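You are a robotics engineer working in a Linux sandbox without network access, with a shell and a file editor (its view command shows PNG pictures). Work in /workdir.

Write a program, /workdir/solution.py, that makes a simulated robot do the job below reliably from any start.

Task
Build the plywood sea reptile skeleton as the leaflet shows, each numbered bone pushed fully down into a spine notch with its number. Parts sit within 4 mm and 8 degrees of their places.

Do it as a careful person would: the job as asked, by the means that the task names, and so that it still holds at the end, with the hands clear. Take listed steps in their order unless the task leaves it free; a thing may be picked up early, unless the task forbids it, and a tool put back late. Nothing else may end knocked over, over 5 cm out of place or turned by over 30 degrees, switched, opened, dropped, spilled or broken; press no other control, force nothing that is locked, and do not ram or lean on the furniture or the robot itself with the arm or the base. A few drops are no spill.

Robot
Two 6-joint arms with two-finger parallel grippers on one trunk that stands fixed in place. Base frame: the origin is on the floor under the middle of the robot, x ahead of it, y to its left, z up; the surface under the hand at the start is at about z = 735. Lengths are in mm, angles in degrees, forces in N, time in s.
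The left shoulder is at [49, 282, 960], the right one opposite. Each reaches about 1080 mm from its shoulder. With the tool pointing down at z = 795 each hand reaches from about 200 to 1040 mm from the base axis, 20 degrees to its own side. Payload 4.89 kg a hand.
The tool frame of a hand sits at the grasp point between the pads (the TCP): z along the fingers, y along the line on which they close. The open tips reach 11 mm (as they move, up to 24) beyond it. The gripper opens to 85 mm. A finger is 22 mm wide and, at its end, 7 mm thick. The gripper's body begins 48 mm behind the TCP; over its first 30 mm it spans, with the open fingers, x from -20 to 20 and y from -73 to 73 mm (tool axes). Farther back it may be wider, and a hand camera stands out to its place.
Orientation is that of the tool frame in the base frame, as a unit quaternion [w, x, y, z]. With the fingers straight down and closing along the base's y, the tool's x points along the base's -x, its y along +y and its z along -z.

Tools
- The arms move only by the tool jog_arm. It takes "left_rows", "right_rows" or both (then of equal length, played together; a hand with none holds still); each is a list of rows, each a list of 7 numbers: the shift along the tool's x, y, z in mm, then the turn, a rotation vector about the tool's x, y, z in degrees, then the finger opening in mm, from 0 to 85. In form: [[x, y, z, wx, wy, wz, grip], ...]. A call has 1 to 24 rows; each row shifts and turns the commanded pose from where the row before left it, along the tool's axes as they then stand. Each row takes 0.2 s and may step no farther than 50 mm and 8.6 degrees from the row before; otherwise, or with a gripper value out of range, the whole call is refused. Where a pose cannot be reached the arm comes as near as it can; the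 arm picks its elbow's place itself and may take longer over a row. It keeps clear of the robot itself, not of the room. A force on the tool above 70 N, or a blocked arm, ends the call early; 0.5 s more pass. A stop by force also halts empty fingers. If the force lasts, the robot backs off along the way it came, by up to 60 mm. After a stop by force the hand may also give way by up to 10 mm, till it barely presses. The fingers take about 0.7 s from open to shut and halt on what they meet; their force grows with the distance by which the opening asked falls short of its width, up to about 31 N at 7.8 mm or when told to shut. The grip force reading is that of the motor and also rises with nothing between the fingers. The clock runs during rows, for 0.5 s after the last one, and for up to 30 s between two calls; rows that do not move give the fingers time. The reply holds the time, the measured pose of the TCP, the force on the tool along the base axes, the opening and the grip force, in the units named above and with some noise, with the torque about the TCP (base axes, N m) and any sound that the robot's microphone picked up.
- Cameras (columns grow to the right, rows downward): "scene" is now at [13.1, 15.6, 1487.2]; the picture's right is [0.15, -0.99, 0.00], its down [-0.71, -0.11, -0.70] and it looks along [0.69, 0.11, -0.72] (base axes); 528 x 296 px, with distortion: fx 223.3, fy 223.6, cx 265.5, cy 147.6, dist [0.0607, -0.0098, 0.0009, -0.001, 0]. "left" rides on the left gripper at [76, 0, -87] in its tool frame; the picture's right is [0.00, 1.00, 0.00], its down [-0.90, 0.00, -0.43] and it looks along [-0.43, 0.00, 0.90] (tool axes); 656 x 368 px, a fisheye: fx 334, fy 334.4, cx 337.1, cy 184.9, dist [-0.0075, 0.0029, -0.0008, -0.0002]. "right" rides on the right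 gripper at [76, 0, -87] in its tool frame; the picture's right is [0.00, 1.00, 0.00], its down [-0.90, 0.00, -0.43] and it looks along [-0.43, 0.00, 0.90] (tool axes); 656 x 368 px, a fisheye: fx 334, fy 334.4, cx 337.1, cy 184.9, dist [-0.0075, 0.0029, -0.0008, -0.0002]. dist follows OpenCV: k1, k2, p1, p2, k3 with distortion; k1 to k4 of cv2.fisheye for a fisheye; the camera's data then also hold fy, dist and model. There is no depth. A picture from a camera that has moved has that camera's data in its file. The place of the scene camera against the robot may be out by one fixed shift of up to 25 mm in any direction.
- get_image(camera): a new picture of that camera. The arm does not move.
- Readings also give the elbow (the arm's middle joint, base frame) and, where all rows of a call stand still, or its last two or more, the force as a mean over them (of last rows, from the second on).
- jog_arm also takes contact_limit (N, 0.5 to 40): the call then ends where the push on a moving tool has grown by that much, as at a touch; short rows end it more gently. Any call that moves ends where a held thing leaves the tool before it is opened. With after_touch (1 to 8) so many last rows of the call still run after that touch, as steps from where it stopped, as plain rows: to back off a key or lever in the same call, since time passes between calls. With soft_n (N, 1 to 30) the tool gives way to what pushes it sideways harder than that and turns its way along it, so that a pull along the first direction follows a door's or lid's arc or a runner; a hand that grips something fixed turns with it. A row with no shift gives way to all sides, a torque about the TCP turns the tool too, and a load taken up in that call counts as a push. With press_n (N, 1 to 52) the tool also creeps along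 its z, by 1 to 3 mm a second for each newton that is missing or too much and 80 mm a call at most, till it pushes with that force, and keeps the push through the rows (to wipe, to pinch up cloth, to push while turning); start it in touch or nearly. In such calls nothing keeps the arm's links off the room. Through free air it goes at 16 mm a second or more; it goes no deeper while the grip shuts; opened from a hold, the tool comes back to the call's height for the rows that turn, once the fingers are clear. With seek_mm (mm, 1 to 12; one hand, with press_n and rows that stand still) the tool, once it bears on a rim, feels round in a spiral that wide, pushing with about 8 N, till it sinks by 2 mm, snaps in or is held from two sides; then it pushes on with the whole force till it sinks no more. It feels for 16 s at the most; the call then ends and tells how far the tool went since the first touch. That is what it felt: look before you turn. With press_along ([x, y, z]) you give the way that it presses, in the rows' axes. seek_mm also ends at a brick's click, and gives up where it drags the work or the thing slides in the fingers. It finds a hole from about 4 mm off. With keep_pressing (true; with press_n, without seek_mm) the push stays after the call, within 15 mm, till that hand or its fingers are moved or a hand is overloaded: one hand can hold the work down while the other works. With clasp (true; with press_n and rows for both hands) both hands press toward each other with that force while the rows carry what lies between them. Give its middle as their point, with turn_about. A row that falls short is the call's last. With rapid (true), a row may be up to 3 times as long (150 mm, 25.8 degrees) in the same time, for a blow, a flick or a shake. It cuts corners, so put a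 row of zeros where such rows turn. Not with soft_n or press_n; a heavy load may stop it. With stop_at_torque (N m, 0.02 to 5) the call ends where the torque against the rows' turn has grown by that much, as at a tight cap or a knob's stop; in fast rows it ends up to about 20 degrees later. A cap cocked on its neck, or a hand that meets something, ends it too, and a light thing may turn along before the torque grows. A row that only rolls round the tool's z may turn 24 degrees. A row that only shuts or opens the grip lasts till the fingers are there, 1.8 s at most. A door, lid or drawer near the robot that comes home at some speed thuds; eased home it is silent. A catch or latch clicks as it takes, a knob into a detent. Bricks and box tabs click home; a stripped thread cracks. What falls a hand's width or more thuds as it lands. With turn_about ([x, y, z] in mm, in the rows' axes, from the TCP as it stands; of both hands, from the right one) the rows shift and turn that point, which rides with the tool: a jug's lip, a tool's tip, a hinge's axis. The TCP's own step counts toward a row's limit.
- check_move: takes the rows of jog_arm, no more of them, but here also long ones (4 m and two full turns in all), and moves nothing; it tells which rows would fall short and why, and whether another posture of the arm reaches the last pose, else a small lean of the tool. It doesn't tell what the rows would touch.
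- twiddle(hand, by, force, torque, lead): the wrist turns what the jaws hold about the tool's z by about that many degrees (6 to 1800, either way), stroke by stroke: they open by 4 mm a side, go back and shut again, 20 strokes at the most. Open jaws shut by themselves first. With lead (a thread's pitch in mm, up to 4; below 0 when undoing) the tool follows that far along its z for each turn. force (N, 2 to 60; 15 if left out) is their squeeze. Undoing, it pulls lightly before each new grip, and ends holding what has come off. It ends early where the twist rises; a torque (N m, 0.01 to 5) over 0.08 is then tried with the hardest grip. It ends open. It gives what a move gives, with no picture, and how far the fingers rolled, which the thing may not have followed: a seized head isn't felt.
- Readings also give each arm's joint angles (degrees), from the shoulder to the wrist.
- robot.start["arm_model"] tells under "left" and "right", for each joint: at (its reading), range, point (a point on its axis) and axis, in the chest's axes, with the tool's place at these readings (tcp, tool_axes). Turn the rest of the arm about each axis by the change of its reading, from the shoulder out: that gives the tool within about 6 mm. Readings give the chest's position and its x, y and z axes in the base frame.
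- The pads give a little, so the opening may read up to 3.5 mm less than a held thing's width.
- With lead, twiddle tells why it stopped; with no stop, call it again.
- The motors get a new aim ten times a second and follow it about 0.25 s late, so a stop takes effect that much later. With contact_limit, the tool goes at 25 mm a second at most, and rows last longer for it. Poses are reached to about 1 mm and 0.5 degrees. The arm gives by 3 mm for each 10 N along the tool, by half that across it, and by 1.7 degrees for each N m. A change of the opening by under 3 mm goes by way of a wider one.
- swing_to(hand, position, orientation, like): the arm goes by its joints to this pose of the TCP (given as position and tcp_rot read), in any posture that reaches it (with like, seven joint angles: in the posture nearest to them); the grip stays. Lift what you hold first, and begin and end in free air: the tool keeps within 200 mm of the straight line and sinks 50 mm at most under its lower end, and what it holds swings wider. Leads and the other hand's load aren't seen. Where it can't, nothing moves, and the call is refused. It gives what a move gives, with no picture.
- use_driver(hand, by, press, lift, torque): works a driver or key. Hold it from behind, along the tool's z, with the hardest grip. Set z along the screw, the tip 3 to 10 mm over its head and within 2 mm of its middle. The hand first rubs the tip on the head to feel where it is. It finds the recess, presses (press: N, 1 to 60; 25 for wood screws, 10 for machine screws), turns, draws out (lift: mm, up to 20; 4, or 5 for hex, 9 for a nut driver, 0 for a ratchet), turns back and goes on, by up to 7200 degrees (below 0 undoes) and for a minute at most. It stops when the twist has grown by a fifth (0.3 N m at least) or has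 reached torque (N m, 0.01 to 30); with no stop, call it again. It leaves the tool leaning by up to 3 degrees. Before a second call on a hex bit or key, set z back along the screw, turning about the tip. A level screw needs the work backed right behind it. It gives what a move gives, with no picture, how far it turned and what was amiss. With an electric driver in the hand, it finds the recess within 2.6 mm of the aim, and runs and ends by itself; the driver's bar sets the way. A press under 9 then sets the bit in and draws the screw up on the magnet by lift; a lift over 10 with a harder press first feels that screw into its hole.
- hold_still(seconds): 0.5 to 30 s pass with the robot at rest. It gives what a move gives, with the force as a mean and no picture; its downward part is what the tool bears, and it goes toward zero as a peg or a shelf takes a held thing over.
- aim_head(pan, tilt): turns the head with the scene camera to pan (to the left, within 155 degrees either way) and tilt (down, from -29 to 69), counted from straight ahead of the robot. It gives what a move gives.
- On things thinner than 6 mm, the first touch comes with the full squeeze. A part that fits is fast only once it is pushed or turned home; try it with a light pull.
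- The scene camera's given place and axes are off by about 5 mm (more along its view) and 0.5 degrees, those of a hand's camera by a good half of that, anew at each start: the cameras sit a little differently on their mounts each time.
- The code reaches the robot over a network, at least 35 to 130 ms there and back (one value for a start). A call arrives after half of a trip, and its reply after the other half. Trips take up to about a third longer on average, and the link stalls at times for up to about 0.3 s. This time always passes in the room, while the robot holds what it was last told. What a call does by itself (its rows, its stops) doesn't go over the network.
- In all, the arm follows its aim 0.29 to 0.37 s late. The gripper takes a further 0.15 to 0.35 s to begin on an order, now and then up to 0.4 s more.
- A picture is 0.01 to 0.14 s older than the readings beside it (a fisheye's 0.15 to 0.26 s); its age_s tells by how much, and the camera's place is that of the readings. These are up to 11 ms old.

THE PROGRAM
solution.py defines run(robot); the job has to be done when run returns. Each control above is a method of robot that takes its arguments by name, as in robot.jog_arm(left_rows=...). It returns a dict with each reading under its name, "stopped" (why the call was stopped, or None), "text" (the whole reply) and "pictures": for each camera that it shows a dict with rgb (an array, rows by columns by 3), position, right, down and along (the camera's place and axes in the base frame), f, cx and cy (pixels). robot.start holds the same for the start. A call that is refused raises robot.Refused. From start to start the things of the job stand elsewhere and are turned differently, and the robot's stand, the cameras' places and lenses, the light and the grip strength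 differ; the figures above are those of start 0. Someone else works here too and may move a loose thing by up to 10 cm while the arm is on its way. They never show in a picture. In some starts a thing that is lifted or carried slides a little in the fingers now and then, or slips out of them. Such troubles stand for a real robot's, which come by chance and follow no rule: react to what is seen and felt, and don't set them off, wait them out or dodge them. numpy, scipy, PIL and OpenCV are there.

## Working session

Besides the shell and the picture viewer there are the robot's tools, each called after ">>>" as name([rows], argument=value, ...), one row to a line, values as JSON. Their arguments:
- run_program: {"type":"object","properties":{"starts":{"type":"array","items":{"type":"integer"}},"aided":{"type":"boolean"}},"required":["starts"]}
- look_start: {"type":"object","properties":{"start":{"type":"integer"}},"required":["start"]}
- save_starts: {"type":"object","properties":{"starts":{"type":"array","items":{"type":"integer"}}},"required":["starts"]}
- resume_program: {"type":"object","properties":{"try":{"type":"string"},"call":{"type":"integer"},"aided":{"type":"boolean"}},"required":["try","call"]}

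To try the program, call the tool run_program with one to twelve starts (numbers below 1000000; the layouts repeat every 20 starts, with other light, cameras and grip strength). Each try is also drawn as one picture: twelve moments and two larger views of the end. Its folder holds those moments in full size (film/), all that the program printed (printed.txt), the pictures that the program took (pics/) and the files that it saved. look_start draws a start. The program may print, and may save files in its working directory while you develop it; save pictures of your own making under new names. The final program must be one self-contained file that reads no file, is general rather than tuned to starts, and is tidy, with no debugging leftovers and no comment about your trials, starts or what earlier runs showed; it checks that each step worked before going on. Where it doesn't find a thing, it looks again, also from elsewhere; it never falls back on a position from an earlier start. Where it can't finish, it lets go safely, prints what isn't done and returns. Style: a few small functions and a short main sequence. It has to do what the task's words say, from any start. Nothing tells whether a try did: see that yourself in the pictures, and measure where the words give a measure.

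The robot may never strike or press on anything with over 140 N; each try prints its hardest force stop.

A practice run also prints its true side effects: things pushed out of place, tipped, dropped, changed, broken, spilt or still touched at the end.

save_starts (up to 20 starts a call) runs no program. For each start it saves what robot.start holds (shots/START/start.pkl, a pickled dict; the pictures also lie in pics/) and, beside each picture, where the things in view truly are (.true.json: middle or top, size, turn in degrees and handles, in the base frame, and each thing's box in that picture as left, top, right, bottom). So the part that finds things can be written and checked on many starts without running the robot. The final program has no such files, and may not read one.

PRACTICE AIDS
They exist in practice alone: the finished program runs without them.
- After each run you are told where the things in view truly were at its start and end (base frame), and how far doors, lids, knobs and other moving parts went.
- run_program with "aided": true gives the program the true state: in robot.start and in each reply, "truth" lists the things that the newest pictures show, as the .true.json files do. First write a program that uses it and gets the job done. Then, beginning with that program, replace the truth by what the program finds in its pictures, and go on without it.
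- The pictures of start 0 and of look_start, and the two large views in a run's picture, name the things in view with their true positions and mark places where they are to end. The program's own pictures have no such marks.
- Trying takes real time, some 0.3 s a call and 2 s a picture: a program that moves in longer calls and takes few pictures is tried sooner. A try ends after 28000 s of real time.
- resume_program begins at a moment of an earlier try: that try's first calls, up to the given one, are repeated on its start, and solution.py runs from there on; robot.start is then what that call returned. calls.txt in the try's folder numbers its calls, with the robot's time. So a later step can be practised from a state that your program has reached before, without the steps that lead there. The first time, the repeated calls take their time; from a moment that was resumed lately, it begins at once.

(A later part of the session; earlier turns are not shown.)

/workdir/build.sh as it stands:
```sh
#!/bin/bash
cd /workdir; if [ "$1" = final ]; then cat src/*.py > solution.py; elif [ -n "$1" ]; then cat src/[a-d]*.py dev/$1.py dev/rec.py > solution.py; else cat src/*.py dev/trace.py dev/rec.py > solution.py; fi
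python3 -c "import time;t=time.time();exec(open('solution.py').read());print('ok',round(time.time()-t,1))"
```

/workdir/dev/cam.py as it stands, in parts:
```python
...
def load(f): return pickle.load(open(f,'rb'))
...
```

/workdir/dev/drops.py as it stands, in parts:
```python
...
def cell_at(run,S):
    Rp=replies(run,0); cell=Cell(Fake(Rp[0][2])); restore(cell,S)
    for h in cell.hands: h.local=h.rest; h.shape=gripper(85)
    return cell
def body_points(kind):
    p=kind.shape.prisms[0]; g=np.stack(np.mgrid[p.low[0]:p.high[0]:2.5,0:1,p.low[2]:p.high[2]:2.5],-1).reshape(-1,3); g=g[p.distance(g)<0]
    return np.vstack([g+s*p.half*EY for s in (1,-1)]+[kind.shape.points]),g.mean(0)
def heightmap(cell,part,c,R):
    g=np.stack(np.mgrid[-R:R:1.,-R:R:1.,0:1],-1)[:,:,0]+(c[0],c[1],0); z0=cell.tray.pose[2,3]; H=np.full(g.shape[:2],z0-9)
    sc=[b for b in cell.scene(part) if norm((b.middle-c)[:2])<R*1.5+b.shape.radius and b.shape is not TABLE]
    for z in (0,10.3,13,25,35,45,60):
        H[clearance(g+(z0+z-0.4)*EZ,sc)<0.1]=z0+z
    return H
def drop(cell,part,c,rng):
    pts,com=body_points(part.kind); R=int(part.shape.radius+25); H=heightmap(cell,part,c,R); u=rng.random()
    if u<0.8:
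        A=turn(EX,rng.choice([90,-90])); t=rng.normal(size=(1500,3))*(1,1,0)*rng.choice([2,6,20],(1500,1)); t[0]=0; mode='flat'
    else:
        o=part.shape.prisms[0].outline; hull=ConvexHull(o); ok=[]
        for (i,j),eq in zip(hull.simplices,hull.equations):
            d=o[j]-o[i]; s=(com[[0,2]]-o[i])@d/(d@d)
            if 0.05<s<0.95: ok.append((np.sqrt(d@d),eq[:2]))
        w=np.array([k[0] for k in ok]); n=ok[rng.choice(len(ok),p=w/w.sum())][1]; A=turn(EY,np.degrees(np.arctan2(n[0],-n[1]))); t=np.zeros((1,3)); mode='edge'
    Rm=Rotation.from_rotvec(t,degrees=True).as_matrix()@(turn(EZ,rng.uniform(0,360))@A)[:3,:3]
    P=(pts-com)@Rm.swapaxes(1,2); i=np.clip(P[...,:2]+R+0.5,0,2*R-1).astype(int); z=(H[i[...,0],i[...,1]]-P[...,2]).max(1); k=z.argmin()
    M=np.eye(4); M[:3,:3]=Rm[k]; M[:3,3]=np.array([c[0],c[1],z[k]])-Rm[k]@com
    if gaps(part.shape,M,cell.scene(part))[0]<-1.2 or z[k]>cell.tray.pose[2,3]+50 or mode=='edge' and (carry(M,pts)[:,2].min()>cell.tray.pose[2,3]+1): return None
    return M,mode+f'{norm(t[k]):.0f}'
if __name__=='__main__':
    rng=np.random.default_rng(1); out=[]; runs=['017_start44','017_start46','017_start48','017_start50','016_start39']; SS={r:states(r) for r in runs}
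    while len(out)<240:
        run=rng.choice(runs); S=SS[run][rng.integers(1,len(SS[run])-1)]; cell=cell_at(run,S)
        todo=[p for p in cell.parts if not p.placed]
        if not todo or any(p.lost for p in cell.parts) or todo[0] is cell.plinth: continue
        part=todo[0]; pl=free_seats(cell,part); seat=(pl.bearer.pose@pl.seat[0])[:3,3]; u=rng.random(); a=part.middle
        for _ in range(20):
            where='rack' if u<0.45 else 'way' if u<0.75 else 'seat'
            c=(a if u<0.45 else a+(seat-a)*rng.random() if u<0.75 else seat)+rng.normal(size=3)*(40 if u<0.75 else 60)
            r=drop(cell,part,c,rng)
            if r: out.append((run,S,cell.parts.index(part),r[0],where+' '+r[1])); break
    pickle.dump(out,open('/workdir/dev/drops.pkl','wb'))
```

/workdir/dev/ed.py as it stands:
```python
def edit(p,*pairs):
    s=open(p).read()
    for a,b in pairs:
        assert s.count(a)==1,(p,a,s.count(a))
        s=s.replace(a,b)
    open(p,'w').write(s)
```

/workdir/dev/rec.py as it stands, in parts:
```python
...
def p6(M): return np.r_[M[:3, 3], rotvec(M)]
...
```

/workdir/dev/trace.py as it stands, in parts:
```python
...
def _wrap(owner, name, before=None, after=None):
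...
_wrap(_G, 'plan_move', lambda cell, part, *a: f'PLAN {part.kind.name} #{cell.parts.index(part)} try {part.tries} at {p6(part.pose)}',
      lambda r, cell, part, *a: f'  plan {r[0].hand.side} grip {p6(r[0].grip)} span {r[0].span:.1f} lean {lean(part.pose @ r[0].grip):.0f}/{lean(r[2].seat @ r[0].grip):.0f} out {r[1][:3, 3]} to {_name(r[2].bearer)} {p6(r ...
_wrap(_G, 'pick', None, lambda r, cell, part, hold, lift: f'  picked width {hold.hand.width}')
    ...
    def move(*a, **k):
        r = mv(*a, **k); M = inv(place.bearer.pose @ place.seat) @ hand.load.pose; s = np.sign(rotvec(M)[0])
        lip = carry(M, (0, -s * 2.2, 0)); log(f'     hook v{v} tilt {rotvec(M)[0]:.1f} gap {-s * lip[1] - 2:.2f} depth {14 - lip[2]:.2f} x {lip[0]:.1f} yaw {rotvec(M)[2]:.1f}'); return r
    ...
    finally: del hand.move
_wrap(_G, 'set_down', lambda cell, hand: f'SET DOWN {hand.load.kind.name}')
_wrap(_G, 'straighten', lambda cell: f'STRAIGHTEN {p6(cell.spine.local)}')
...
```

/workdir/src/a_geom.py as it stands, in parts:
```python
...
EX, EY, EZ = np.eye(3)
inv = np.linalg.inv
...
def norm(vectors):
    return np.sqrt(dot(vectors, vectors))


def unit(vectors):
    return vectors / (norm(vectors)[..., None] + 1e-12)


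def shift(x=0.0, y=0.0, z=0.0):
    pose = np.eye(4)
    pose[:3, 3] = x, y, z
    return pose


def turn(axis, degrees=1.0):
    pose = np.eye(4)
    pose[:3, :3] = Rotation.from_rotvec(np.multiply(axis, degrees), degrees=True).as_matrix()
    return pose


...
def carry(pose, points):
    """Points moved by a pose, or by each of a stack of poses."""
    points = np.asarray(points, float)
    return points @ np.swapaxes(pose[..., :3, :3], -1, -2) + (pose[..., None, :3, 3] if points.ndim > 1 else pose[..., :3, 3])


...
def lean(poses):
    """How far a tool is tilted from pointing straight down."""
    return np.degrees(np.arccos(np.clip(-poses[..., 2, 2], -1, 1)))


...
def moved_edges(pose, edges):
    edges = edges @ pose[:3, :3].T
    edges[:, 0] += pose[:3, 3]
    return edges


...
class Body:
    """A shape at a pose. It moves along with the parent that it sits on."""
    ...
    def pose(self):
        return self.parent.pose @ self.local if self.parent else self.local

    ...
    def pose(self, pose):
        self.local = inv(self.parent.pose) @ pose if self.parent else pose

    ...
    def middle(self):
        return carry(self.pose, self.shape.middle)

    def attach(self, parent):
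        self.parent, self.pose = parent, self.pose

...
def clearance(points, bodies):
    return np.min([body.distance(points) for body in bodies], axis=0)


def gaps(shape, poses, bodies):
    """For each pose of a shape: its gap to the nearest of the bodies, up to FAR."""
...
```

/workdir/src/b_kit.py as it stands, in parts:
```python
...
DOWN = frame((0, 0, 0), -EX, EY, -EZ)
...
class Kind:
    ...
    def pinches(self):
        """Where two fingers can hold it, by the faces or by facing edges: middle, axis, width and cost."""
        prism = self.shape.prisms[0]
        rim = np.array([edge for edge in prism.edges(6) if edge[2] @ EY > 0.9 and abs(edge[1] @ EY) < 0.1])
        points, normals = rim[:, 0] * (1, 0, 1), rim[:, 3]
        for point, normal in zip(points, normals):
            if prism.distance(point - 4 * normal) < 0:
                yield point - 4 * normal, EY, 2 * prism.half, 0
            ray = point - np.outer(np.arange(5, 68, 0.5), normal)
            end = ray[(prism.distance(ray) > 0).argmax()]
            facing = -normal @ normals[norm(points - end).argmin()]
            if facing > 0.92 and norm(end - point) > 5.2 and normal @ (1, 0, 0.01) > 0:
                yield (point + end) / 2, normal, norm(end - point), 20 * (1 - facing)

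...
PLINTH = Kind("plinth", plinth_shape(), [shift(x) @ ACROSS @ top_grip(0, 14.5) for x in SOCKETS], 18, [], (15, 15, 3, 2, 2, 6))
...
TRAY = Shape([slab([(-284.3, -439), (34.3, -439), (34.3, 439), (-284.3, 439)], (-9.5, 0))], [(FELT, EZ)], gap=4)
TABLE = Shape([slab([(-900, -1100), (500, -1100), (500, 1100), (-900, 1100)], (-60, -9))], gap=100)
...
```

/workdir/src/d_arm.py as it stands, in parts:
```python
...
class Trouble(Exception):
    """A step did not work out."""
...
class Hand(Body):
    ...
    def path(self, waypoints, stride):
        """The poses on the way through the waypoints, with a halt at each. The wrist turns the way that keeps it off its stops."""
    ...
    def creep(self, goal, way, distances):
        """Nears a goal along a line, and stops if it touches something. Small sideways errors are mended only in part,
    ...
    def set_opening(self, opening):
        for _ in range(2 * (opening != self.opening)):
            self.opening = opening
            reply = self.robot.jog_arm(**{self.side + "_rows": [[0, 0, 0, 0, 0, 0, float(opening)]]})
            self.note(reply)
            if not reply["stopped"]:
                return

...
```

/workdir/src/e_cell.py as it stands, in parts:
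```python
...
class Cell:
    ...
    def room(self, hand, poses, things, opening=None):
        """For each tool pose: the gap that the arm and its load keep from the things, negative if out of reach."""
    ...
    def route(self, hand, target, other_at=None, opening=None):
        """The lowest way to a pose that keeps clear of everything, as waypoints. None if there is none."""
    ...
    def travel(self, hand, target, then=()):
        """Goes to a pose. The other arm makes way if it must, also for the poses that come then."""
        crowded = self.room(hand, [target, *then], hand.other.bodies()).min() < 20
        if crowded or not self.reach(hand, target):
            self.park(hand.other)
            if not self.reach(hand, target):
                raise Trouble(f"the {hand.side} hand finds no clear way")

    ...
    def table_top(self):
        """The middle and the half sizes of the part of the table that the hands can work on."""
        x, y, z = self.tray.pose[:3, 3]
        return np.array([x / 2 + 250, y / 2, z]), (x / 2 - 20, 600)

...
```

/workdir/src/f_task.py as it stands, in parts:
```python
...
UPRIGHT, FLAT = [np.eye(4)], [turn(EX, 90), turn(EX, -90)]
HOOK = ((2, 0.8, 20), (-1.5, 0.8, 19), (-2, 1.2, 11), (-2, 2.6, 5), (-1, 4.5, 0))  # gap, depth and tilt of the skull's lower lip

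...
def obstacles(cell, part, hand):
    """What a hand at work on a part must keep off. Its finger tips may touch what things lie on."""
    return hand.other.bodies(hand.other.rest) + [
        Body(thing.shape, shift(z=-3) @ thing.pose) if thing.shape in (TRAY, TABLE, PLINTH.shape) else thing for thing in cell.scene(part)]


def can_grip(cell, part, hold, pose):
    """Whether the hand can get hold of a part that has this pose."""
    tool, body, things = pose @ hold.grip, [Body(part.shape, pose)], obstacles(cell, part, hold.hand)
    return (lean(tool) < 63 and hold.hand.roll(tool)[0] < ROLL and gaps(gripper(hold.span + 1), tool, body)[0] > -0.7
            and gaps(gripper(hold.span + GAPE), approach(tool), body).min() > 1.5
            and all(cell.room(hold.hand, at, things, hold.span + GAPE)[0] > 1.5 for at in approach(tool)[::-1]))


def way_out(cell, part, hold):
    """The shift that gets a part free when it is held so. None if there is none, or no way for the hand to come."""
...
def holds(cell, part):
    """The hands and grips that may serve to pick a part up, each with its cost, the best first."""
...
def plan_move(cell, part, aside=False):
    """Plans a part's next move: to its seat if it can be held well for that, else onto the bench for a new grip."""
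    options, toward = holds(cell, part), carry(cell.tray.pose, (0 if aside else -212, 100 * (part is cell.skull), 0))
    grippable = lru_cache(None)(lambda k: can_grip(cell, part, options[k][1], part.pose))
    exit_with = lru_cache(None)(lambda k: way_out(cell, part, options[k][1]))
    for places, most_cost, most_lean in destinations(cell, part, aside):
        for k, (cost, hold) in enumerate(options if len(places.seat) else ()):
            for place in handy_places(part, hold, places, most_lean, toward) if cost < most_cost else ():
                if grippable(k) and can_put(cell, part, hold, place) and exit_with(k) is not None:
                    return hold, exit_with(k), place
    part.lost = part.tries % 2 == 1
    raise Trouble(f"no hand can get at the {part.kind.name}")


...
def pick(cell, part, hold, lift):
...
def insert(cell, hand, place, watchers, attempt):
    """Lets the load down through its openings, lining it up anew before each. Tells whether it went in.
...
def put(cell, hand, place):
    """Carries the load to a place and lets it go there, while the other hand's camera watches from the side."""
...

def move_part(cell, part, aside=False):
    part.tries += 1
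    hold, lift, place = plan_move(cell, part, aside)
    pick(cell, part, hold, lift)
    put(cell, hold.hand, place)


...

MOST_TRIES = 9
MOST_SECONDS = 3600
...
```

```bash
cd /workdir; python3 - <<'E'
import sys; sys.path.insert(0,'dev')
from ed import edit
edit('src/b_kit.py',("facing > 0.92 and","facing > 0.98 and"))
edit('src/f_task.py',
("HOOK = ((2, 0.8, 20), (-1.5, 0.8, 19), (-2, 1.2, 11), (-2, 2.6, 5), (-1, 4.5, 0))","HOOK = ((2, 0.7, 18), (-1.5, 0.7, 17), (-2.3, 0.9, 10), (-2.3, 2.6, 5), (-1, 4.5, 0))"),
('''        Body(thing.shape, shift(z=-3) @ thing.pose) if thing.shape in (TRAY, TABLE, PLINTH.shape) else thing for thing in cell.scene(part)]
''','''        Body(thing.shape, shift(z=-3) @ thing.pose) if thing.shape.high[2] < 30 and thing in (*cell.fixtures, cell.plinth) else thing
        for thing in cell.scene(part)]
'''.replace("thing.shape.high[2] < 30 and thing in (*cell.fixtures, cell.plinth)","thing in (*cell.fixtures, cell.plinth)")),
('''    part.lost = part.tries % 2 == 1
    raise Trouble(f"no hand can get at the {part.kind.name}")
''','''    return None


def open_ways(cell, part):
    """The level shifts that nothing bars for a part, those that lead to the most open ground first."""
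    scene, around = cell.scene(part), np.array([carry(turn(EZ, angle), EX) for angle in range(0, 360, 30)])
    halo = np.vstack([part.middle + around * radius + z * EZ for radius in (15, 40) for z in (0, 40, 90)])
    standing, least = [thing for thing in scene if thing.shape not in (TRAY, TABLE)], min(gaps(part.shape, part.pose, scene)[0], 0) - 1.2
    chance, (middle, reach), rated = np.random.default_rng(part.tries), cell.table_top(), []
    for step in np.vstack([around * length for length in (20, 40, 75)]):
        if (gaps(part.shape, np.linspace(part.pose, shift(*step) @ part.pose, 16), scene).min() > least
                and (np.abs(part.middle + step - middle)[:2] < np.subtract(reach, 60)).all()):
            topples = abs(unit(step) @ part.pose[:3, 1])
            way_home = norm(part.middle + step - carry(cell.tray.pose, (-75, 0, 0)))
            rated.append((way_home / 40 - clearance(halo + step, standing).mean() - 5 * topples + chance.uniform(0, part.tries / 3), step))
    return [shift(*step) for _, step in sorted(rated, key=lambda pair: pair[0])]


def plan_drag(cell, part):
    """Plans how to draw a part along with the closed finger tips: the hand, its pose on the part and the shift."""
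    edges = moved_edges(part.pose, part.shape.edges[::17])
    spots = sorted(edges[:, 0] - 3 * (edges[:, 2] + edges[:, 3]) + 2 * EZ, key=lambda spot: norm(spot - part.middle))[:12:2]
    tools = np.array([shift(*spot) @ turn(EZ, yaw) @ turn(EY, tilt) @ DOWN @ shift(11 * (tilt > 0), 0, -24)
                      for tilt in (0, 30, 48, 62) for spot in spots for yaw in range(0, 360, 30)])
    things = {hand: obstacles(cell, part, hand) for hand in sorted(cell.hands, key=lambda hand: norm(hand.shoulder - part.middle))}
    fitting = [(hand, tool) for hand in things for tool in tools[cell.room(hand, tools, things[hand], 1) > 2.5]]
    for way, (hand, tool) in product(open_ways(cell, part), fitting):
        if (cell.room(hand, [*np.linspace(tool, way @ tool, 8), over(part, tool), way @ over(part, tool)], things[hand], 1).min() > 2.5
                and cell.route(hand, over(part, tool), hand.other.rest, 1)):
            return hand, tool, way
    return None


def over(part, tool):
    """A tool's pose raised till the finger tips are clear over a part."""
    return shift(z=carry(part.pose, part.shape.points)[:, 2].max() + 8 - carry(tool, [(-11, 0, 24)])[0, 2]) @ tool
'''),
('''def move_part(cell, part, aside=False):
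    part.tries += 1
    hold, lift, place = plan_move(cell, part, aside)
    pick(cell, part, hold, lift)
    put(cell, hold.hand, place)
''','''def drag(cell, part):
    """Draws a part that no hand can grip toward open ground, the closed finger tips pressed lightly on it."""
    low = part.middle[2] < cell.tray.pose[2, 3] + 55 and (part.parent is None or part.tries > 5)
    hand, tool, way = low and plan_drag(cell, part) or (None, None, None)
    if not hand:
        part.lost = part.tries % 2 == 1
        raise Trouble(f"no hand can get at the {part.kind.name}")
    hand.set_opening(0)
    cell.travel(hand, over(part, tool), [tool, way @ tool])
    if not hand.creep(tool, -EZ, np.arange((hand.pose - tool)[2, 3] - 3, -5, -3)):
        pressed = shift(z=-1.2) @ hand.pose
        hand.move(pressed, way @ pressed, stride=5, contact_limit=18)
    hand.move(shift(z=8) @ hand.pose)
    part.pose, part.lost = way @ part.pose, True


def move_part(cell, part, aside=False):
    part.tries += 1
    plan = plan_move(cell, part, aside)
    if plan:
        hold, lift, place = plan
        pick(cell, part, hold, lift)
        put(cell, hold.hand, place)
    else:
        drag(cell, part)
'''),
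("MOST_TRIES = 9","MOST_TRIES = 15"))
edit('dev/trace.py',
("lambda r, cell, part, *a: f'  plan {r[0].hand.side}","lambda r, cell, part, *a: '  NO PLAN' if r is None else f'  plan {r[0].hand.side}"),
("_wrap(_G, 'set_down'","_wrap(_G, 'plan_drag', None, lambda r, c, p: '  NO DRAG' if r is None else f'  DRAG {r[0].side} lean {lean(r[1]):.0f} at {p6(r[1])} by {r[2][:3, 3]}')\n_wrap(_G, 'drag', None, lambda r, c, p: f'  dragged; expect {p.middle}')\n_wrap(_G, 'set_down'"))
E
cat > dev/t52.py <<'E'
from drops import *
D=pickle.load(open('/workdir/dev/drops.pkl','rb')); rng=np.random.default_rng(0)
for n in map(int,sys.argv[1:]):
    run,S,k,M,what=D[n]; cell=cell_at(run,S); part=cell.parts[k]; part.attach(None); part.pose=M; part.tries=1; out=[]; t0=time.time()
    for i in range(4):
        part.tries+=1
        ok=next((h for c,h in holds(cell,part) if can_grip(cell,part,h,part.pose) and way_out(cell,part,h) is not None),None)
        if ok: out.append(f'hold w{ok.span:.0f}'); break
        r=plan_drag(cell,part)
        if r is None: out.append(f'NO DRAG ways {len(open_ways(cell,part))}'); break
        out.append(f'{r[0].side[0]}{lean(r[1]):.0f}{r[2][:2,3].round()}'); P=r[2]@part.pose
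        pts,com=body_points(part.kind); c=carry(P,com); R=int(part.shape.radius+25); H=heightmap(cell,part,c,R)
        A=turn(unit(np.cross(P[:3,1]*np.sign(P[2,1]),EZ)),np.degrees(np.arccos(min(abs(P[2,1]),1))))@P
        t=rng.normal(size=(1500,3))*(1,1,0)*rng.choice([2,6,20],(1500,1)); t[0]=0; Rm=Rotation.from_rotvec(t,degrees=True).as_matrix()@A[:3,:3]
        Q=(pts-com)@Rm.swapaxes(1,2); j=np.clip(Q[...,:2]+R+0.5,0,2*R-1).astype(int); z=(H[j[...,0],j[...,1]]-Q[...,2]).max(1); kk=z.argmin()
        P=np.eye(4); P[:3,:3]=Rm[kk]; P[:3,3]=np.array([c[0],c[1],z[kk]])-Rm[kk]@com; part.pose=P
    print(n,part.kind.name,what,p6(inv(cell.tray.pose)@M)[:3].round(),*out,round(time.time()-t0))
E
(./py dev/t52.py 4 6 22 26 32 44 50 60 76 146 152 158 218 232 > /tmp/o0 2>&1 & ./py dev/t52.py 3 9 33 67 77 85 107 143 147 155 175 183 185 195 209 221 > /tmp/o1 2>&1; wait); cat /tmp/o0 /tmp/o1
```

```text
4 rib 3 rack flat42 [-150.  380.   25.] l0[-37.  65.] hold w14 68
6 tail bone way flat24 [-228. -297.    7.] r0[38. 65.] hold w14 4
22 neck bone rack flat0 [-225.  419.    2.] l0[38. 65.] hold w14 3
26 tail bone rack flat22 [-294.  350.   -1.] l0[ -0. -75.] l0[ -0. -75.] l0[-20.   0.] hold w14 5
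32 tail bone way flat18 [-223.  116.   10.] l48[65. 37.] hold w14 6
44 tail bone seat flat0 [-169.    2.   12.] l30[75.  0.] hold w14 8
50 tail bone way flat24 [-157. -115.    8.] r30[ 65. -38.] hold w14 5
60 stand way flat18 [-42. 320.   9.] l0[ 35. -20.] hold w22 4
76 neck bone way flat25 [-205.  112.   11.] l62[38. 65.] hold w14 10
146 rib 4 way flat11 [-232.  -22.   23.] l62[-75.   0.] hold w14 21
152 tail bone rack flat40 [-201. -388.   10.] r0[ 0. 75.] hold w14 21
158 rib 5 way flat0 [-178.   12.   12.] l30[75.  0.] hold w9 15
218 tail bone rack flat22 [-240.  349.    7.] l0[-65. -38.] hold w14 3
232 flipper pair seat flat0 [-193.   22.   12.] l48[75.  0.] hold w14 26
3 tail bone way flat40 [-261.  115.   10.] l30[-20.  35.] l0[-10.  17.] hold w14 35
9 tail bone way flat0 [-313.   52.   -7.] l0[-20. -35.] hold w14 5
33 tail bone seat flat0 [-284. -189.    2.] r0[ 0. 20.] hold w14 5
67 tail bone seat flat44 [-117. -297.   11.] r0[ 0. 75.] hold w14 60
77 stand way flat14 [-105.  347.    8.] l0[ -0. -75.] hold w22 13
85 tail bone rack flat0 [-326.   42.   -7.] l0[ -0. -40.] hold w14 6
107 tail bone rack flat27 [-178. -394.    9.] hold w14 7
143 tail bone rack flat0 [-161.  333.    2.] l0[ -0. -75.] l0[ -0. -75.] l0[ 35. -20.] hold w14 17
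147 neck bone rack flat0 [-225.  321.    2.] hold w14 1
155 tail bone rack flat44 [-241.  295.   12.] hold w4 9
175 tail bone rack flat0 [-251. -392.   12.] hold w14 1
183 neck bone way flat22 [-232.  305.    8.] l30[ -0. -75.] hold w14 8
185 rib 3 way flat0 [-245.   13.   12.] l48[-75.   0.] hold w8 13
195 neck bone seat flat0 [-214.  315.    2.] l0[-17.  10.] hold w14 5
209 tail bone seat flat24 [-208. -122.    7.] r48[ 65. -38.] hold w14 8
221 tail bone way flat15 [-229.  137.    5.] l62[65. 37.] hold w14 14
```

```bash
cd /workdir; cat > dev/t53.py <<'E'
from drops import *
D=pickle.load(open('/workdir/dev/drops.pkl','rb')); rng=np.random.default_rng(0)
def settle(cell,part,P):
    pts,com=body_points(part.kind); c=carry(P,com); R=int(part.shape.radius+25); H=heightmap(cell,part,c,R)
    A=turn(unit(np.cross(P[:3,1]*np.sign(P[2,1]+1e-9),EZ)),np.degrees(np.arccos(min(abs(P[2,1]),1)))); A=A@P
    t=rng.normal(size=(800,3))*(1,1,0)*rng.choice([2,6,20],(800,1)); t[0]=0; Rm=Rotation.from_rotvec(t,degrees=True).as_matrix()@A[:3,:3]
    Q=(pts-com)@Rm.swapaxes(1,2); j=np.clip(Q[...,:2]+R+0.5,0,2*R-1).astype(int); z=(H[j[...,0],j[...,1]]-Q[...,2]).max(1); kk=z.argmin()
    P=np.eye(4); P[:3,:3]=Rm[kk]; P[:3,3]=np.array([c[0],c[1],z[kk]])-Rm[kk]@com; return P
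def case(n):
    run,S,k,M,what=D[n]; cell=cell_at(run,S); part=cell.parts[k]; part.attach(None); part.pose=M; part.tries=1; out=[]; t0=time.time()
    for i in range(6):
        part.tries+=1; r=plan_move(cell,part)
        if r:
            h,_,p=r; out.append(f"{h.hand.side[0]}w{h.span:.0f}:{lean(part.pose@h.grip):.0f}/{lean(p.seat@h.grip):.0f}"+('HOME' if p.stages else 'U' if p.seat[2,2]>0.9 else 'F'))
            if p.stages: break
            part.pose=p.bearer.pose@p.seat; continue
        r=plan_drag(cell,part)
        if r is None: out.append(f'NO DRAG ways {len(open_ways(cell,part))}'); break
        out.append(f'drag{r[0].side[0]}{lean(r[1]):.0f}{r[2][:2,3].round()}'); part.pose=settle(cell,part,r[2]@part.pose)
    print(n,part.kind.name,what,p6(inv(cell.tray.pose)@M)[:2].round(),*out,round(time.time()-t0))
if __name__=='__main__':
    if sys.argv[1]=='list':
        for k in (1,2,3,18): print(k,[n for n,d in enumerate(D) if d[2]==k])
    else:
        for n in sys.argv[1:]: case(int(n))
E
./py dev/t53.py list
```

```text
1 [24, 29, 41, 63, 70, 71, 95, 102, 187, 188, 211]
2 [16, 40, 46, 55, 60, 64, 77, 99, 121, 170, 178, 191, 196, 225]
3 [19, 25, 27, 61, 65, 84, 104, 127, 136, 156, 199, 217, 220, 224, 226, 231]
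18 [21, 34, 112, 142, 150, 180, 193, 213, 239]
```

```bash
cd /workdir && wc -l src/*.py && cat build.sh && ls runs | tail
```

```text
  249 src/a_geom.py
  165 src/b_kit.py
  251 src/c_vision.py
  154 src/d_arm.py
  205 src/e_cell.py
  471 src/f_task.py
 1495 total
#!/bin/bash
cd /workdir; if [ "$1" = final ]; then cat src/*.py > solution.py; elif [ -n "$1" ]; then cat src/[a-d]*.py dev/$1.py dev/rec.py > solution.py; else cat src/*.py dev/trace.py dev/rec.py > solution.py; fi
python3 -c "import time;t=time.time();exec(open('solution.py').read());print('ok',round(time.time()-t,1))"
016_start32
016_start39
016_start5
017_start40
017_start44
017_start46
017_start48
017_start50
017_start53
017_start55
```

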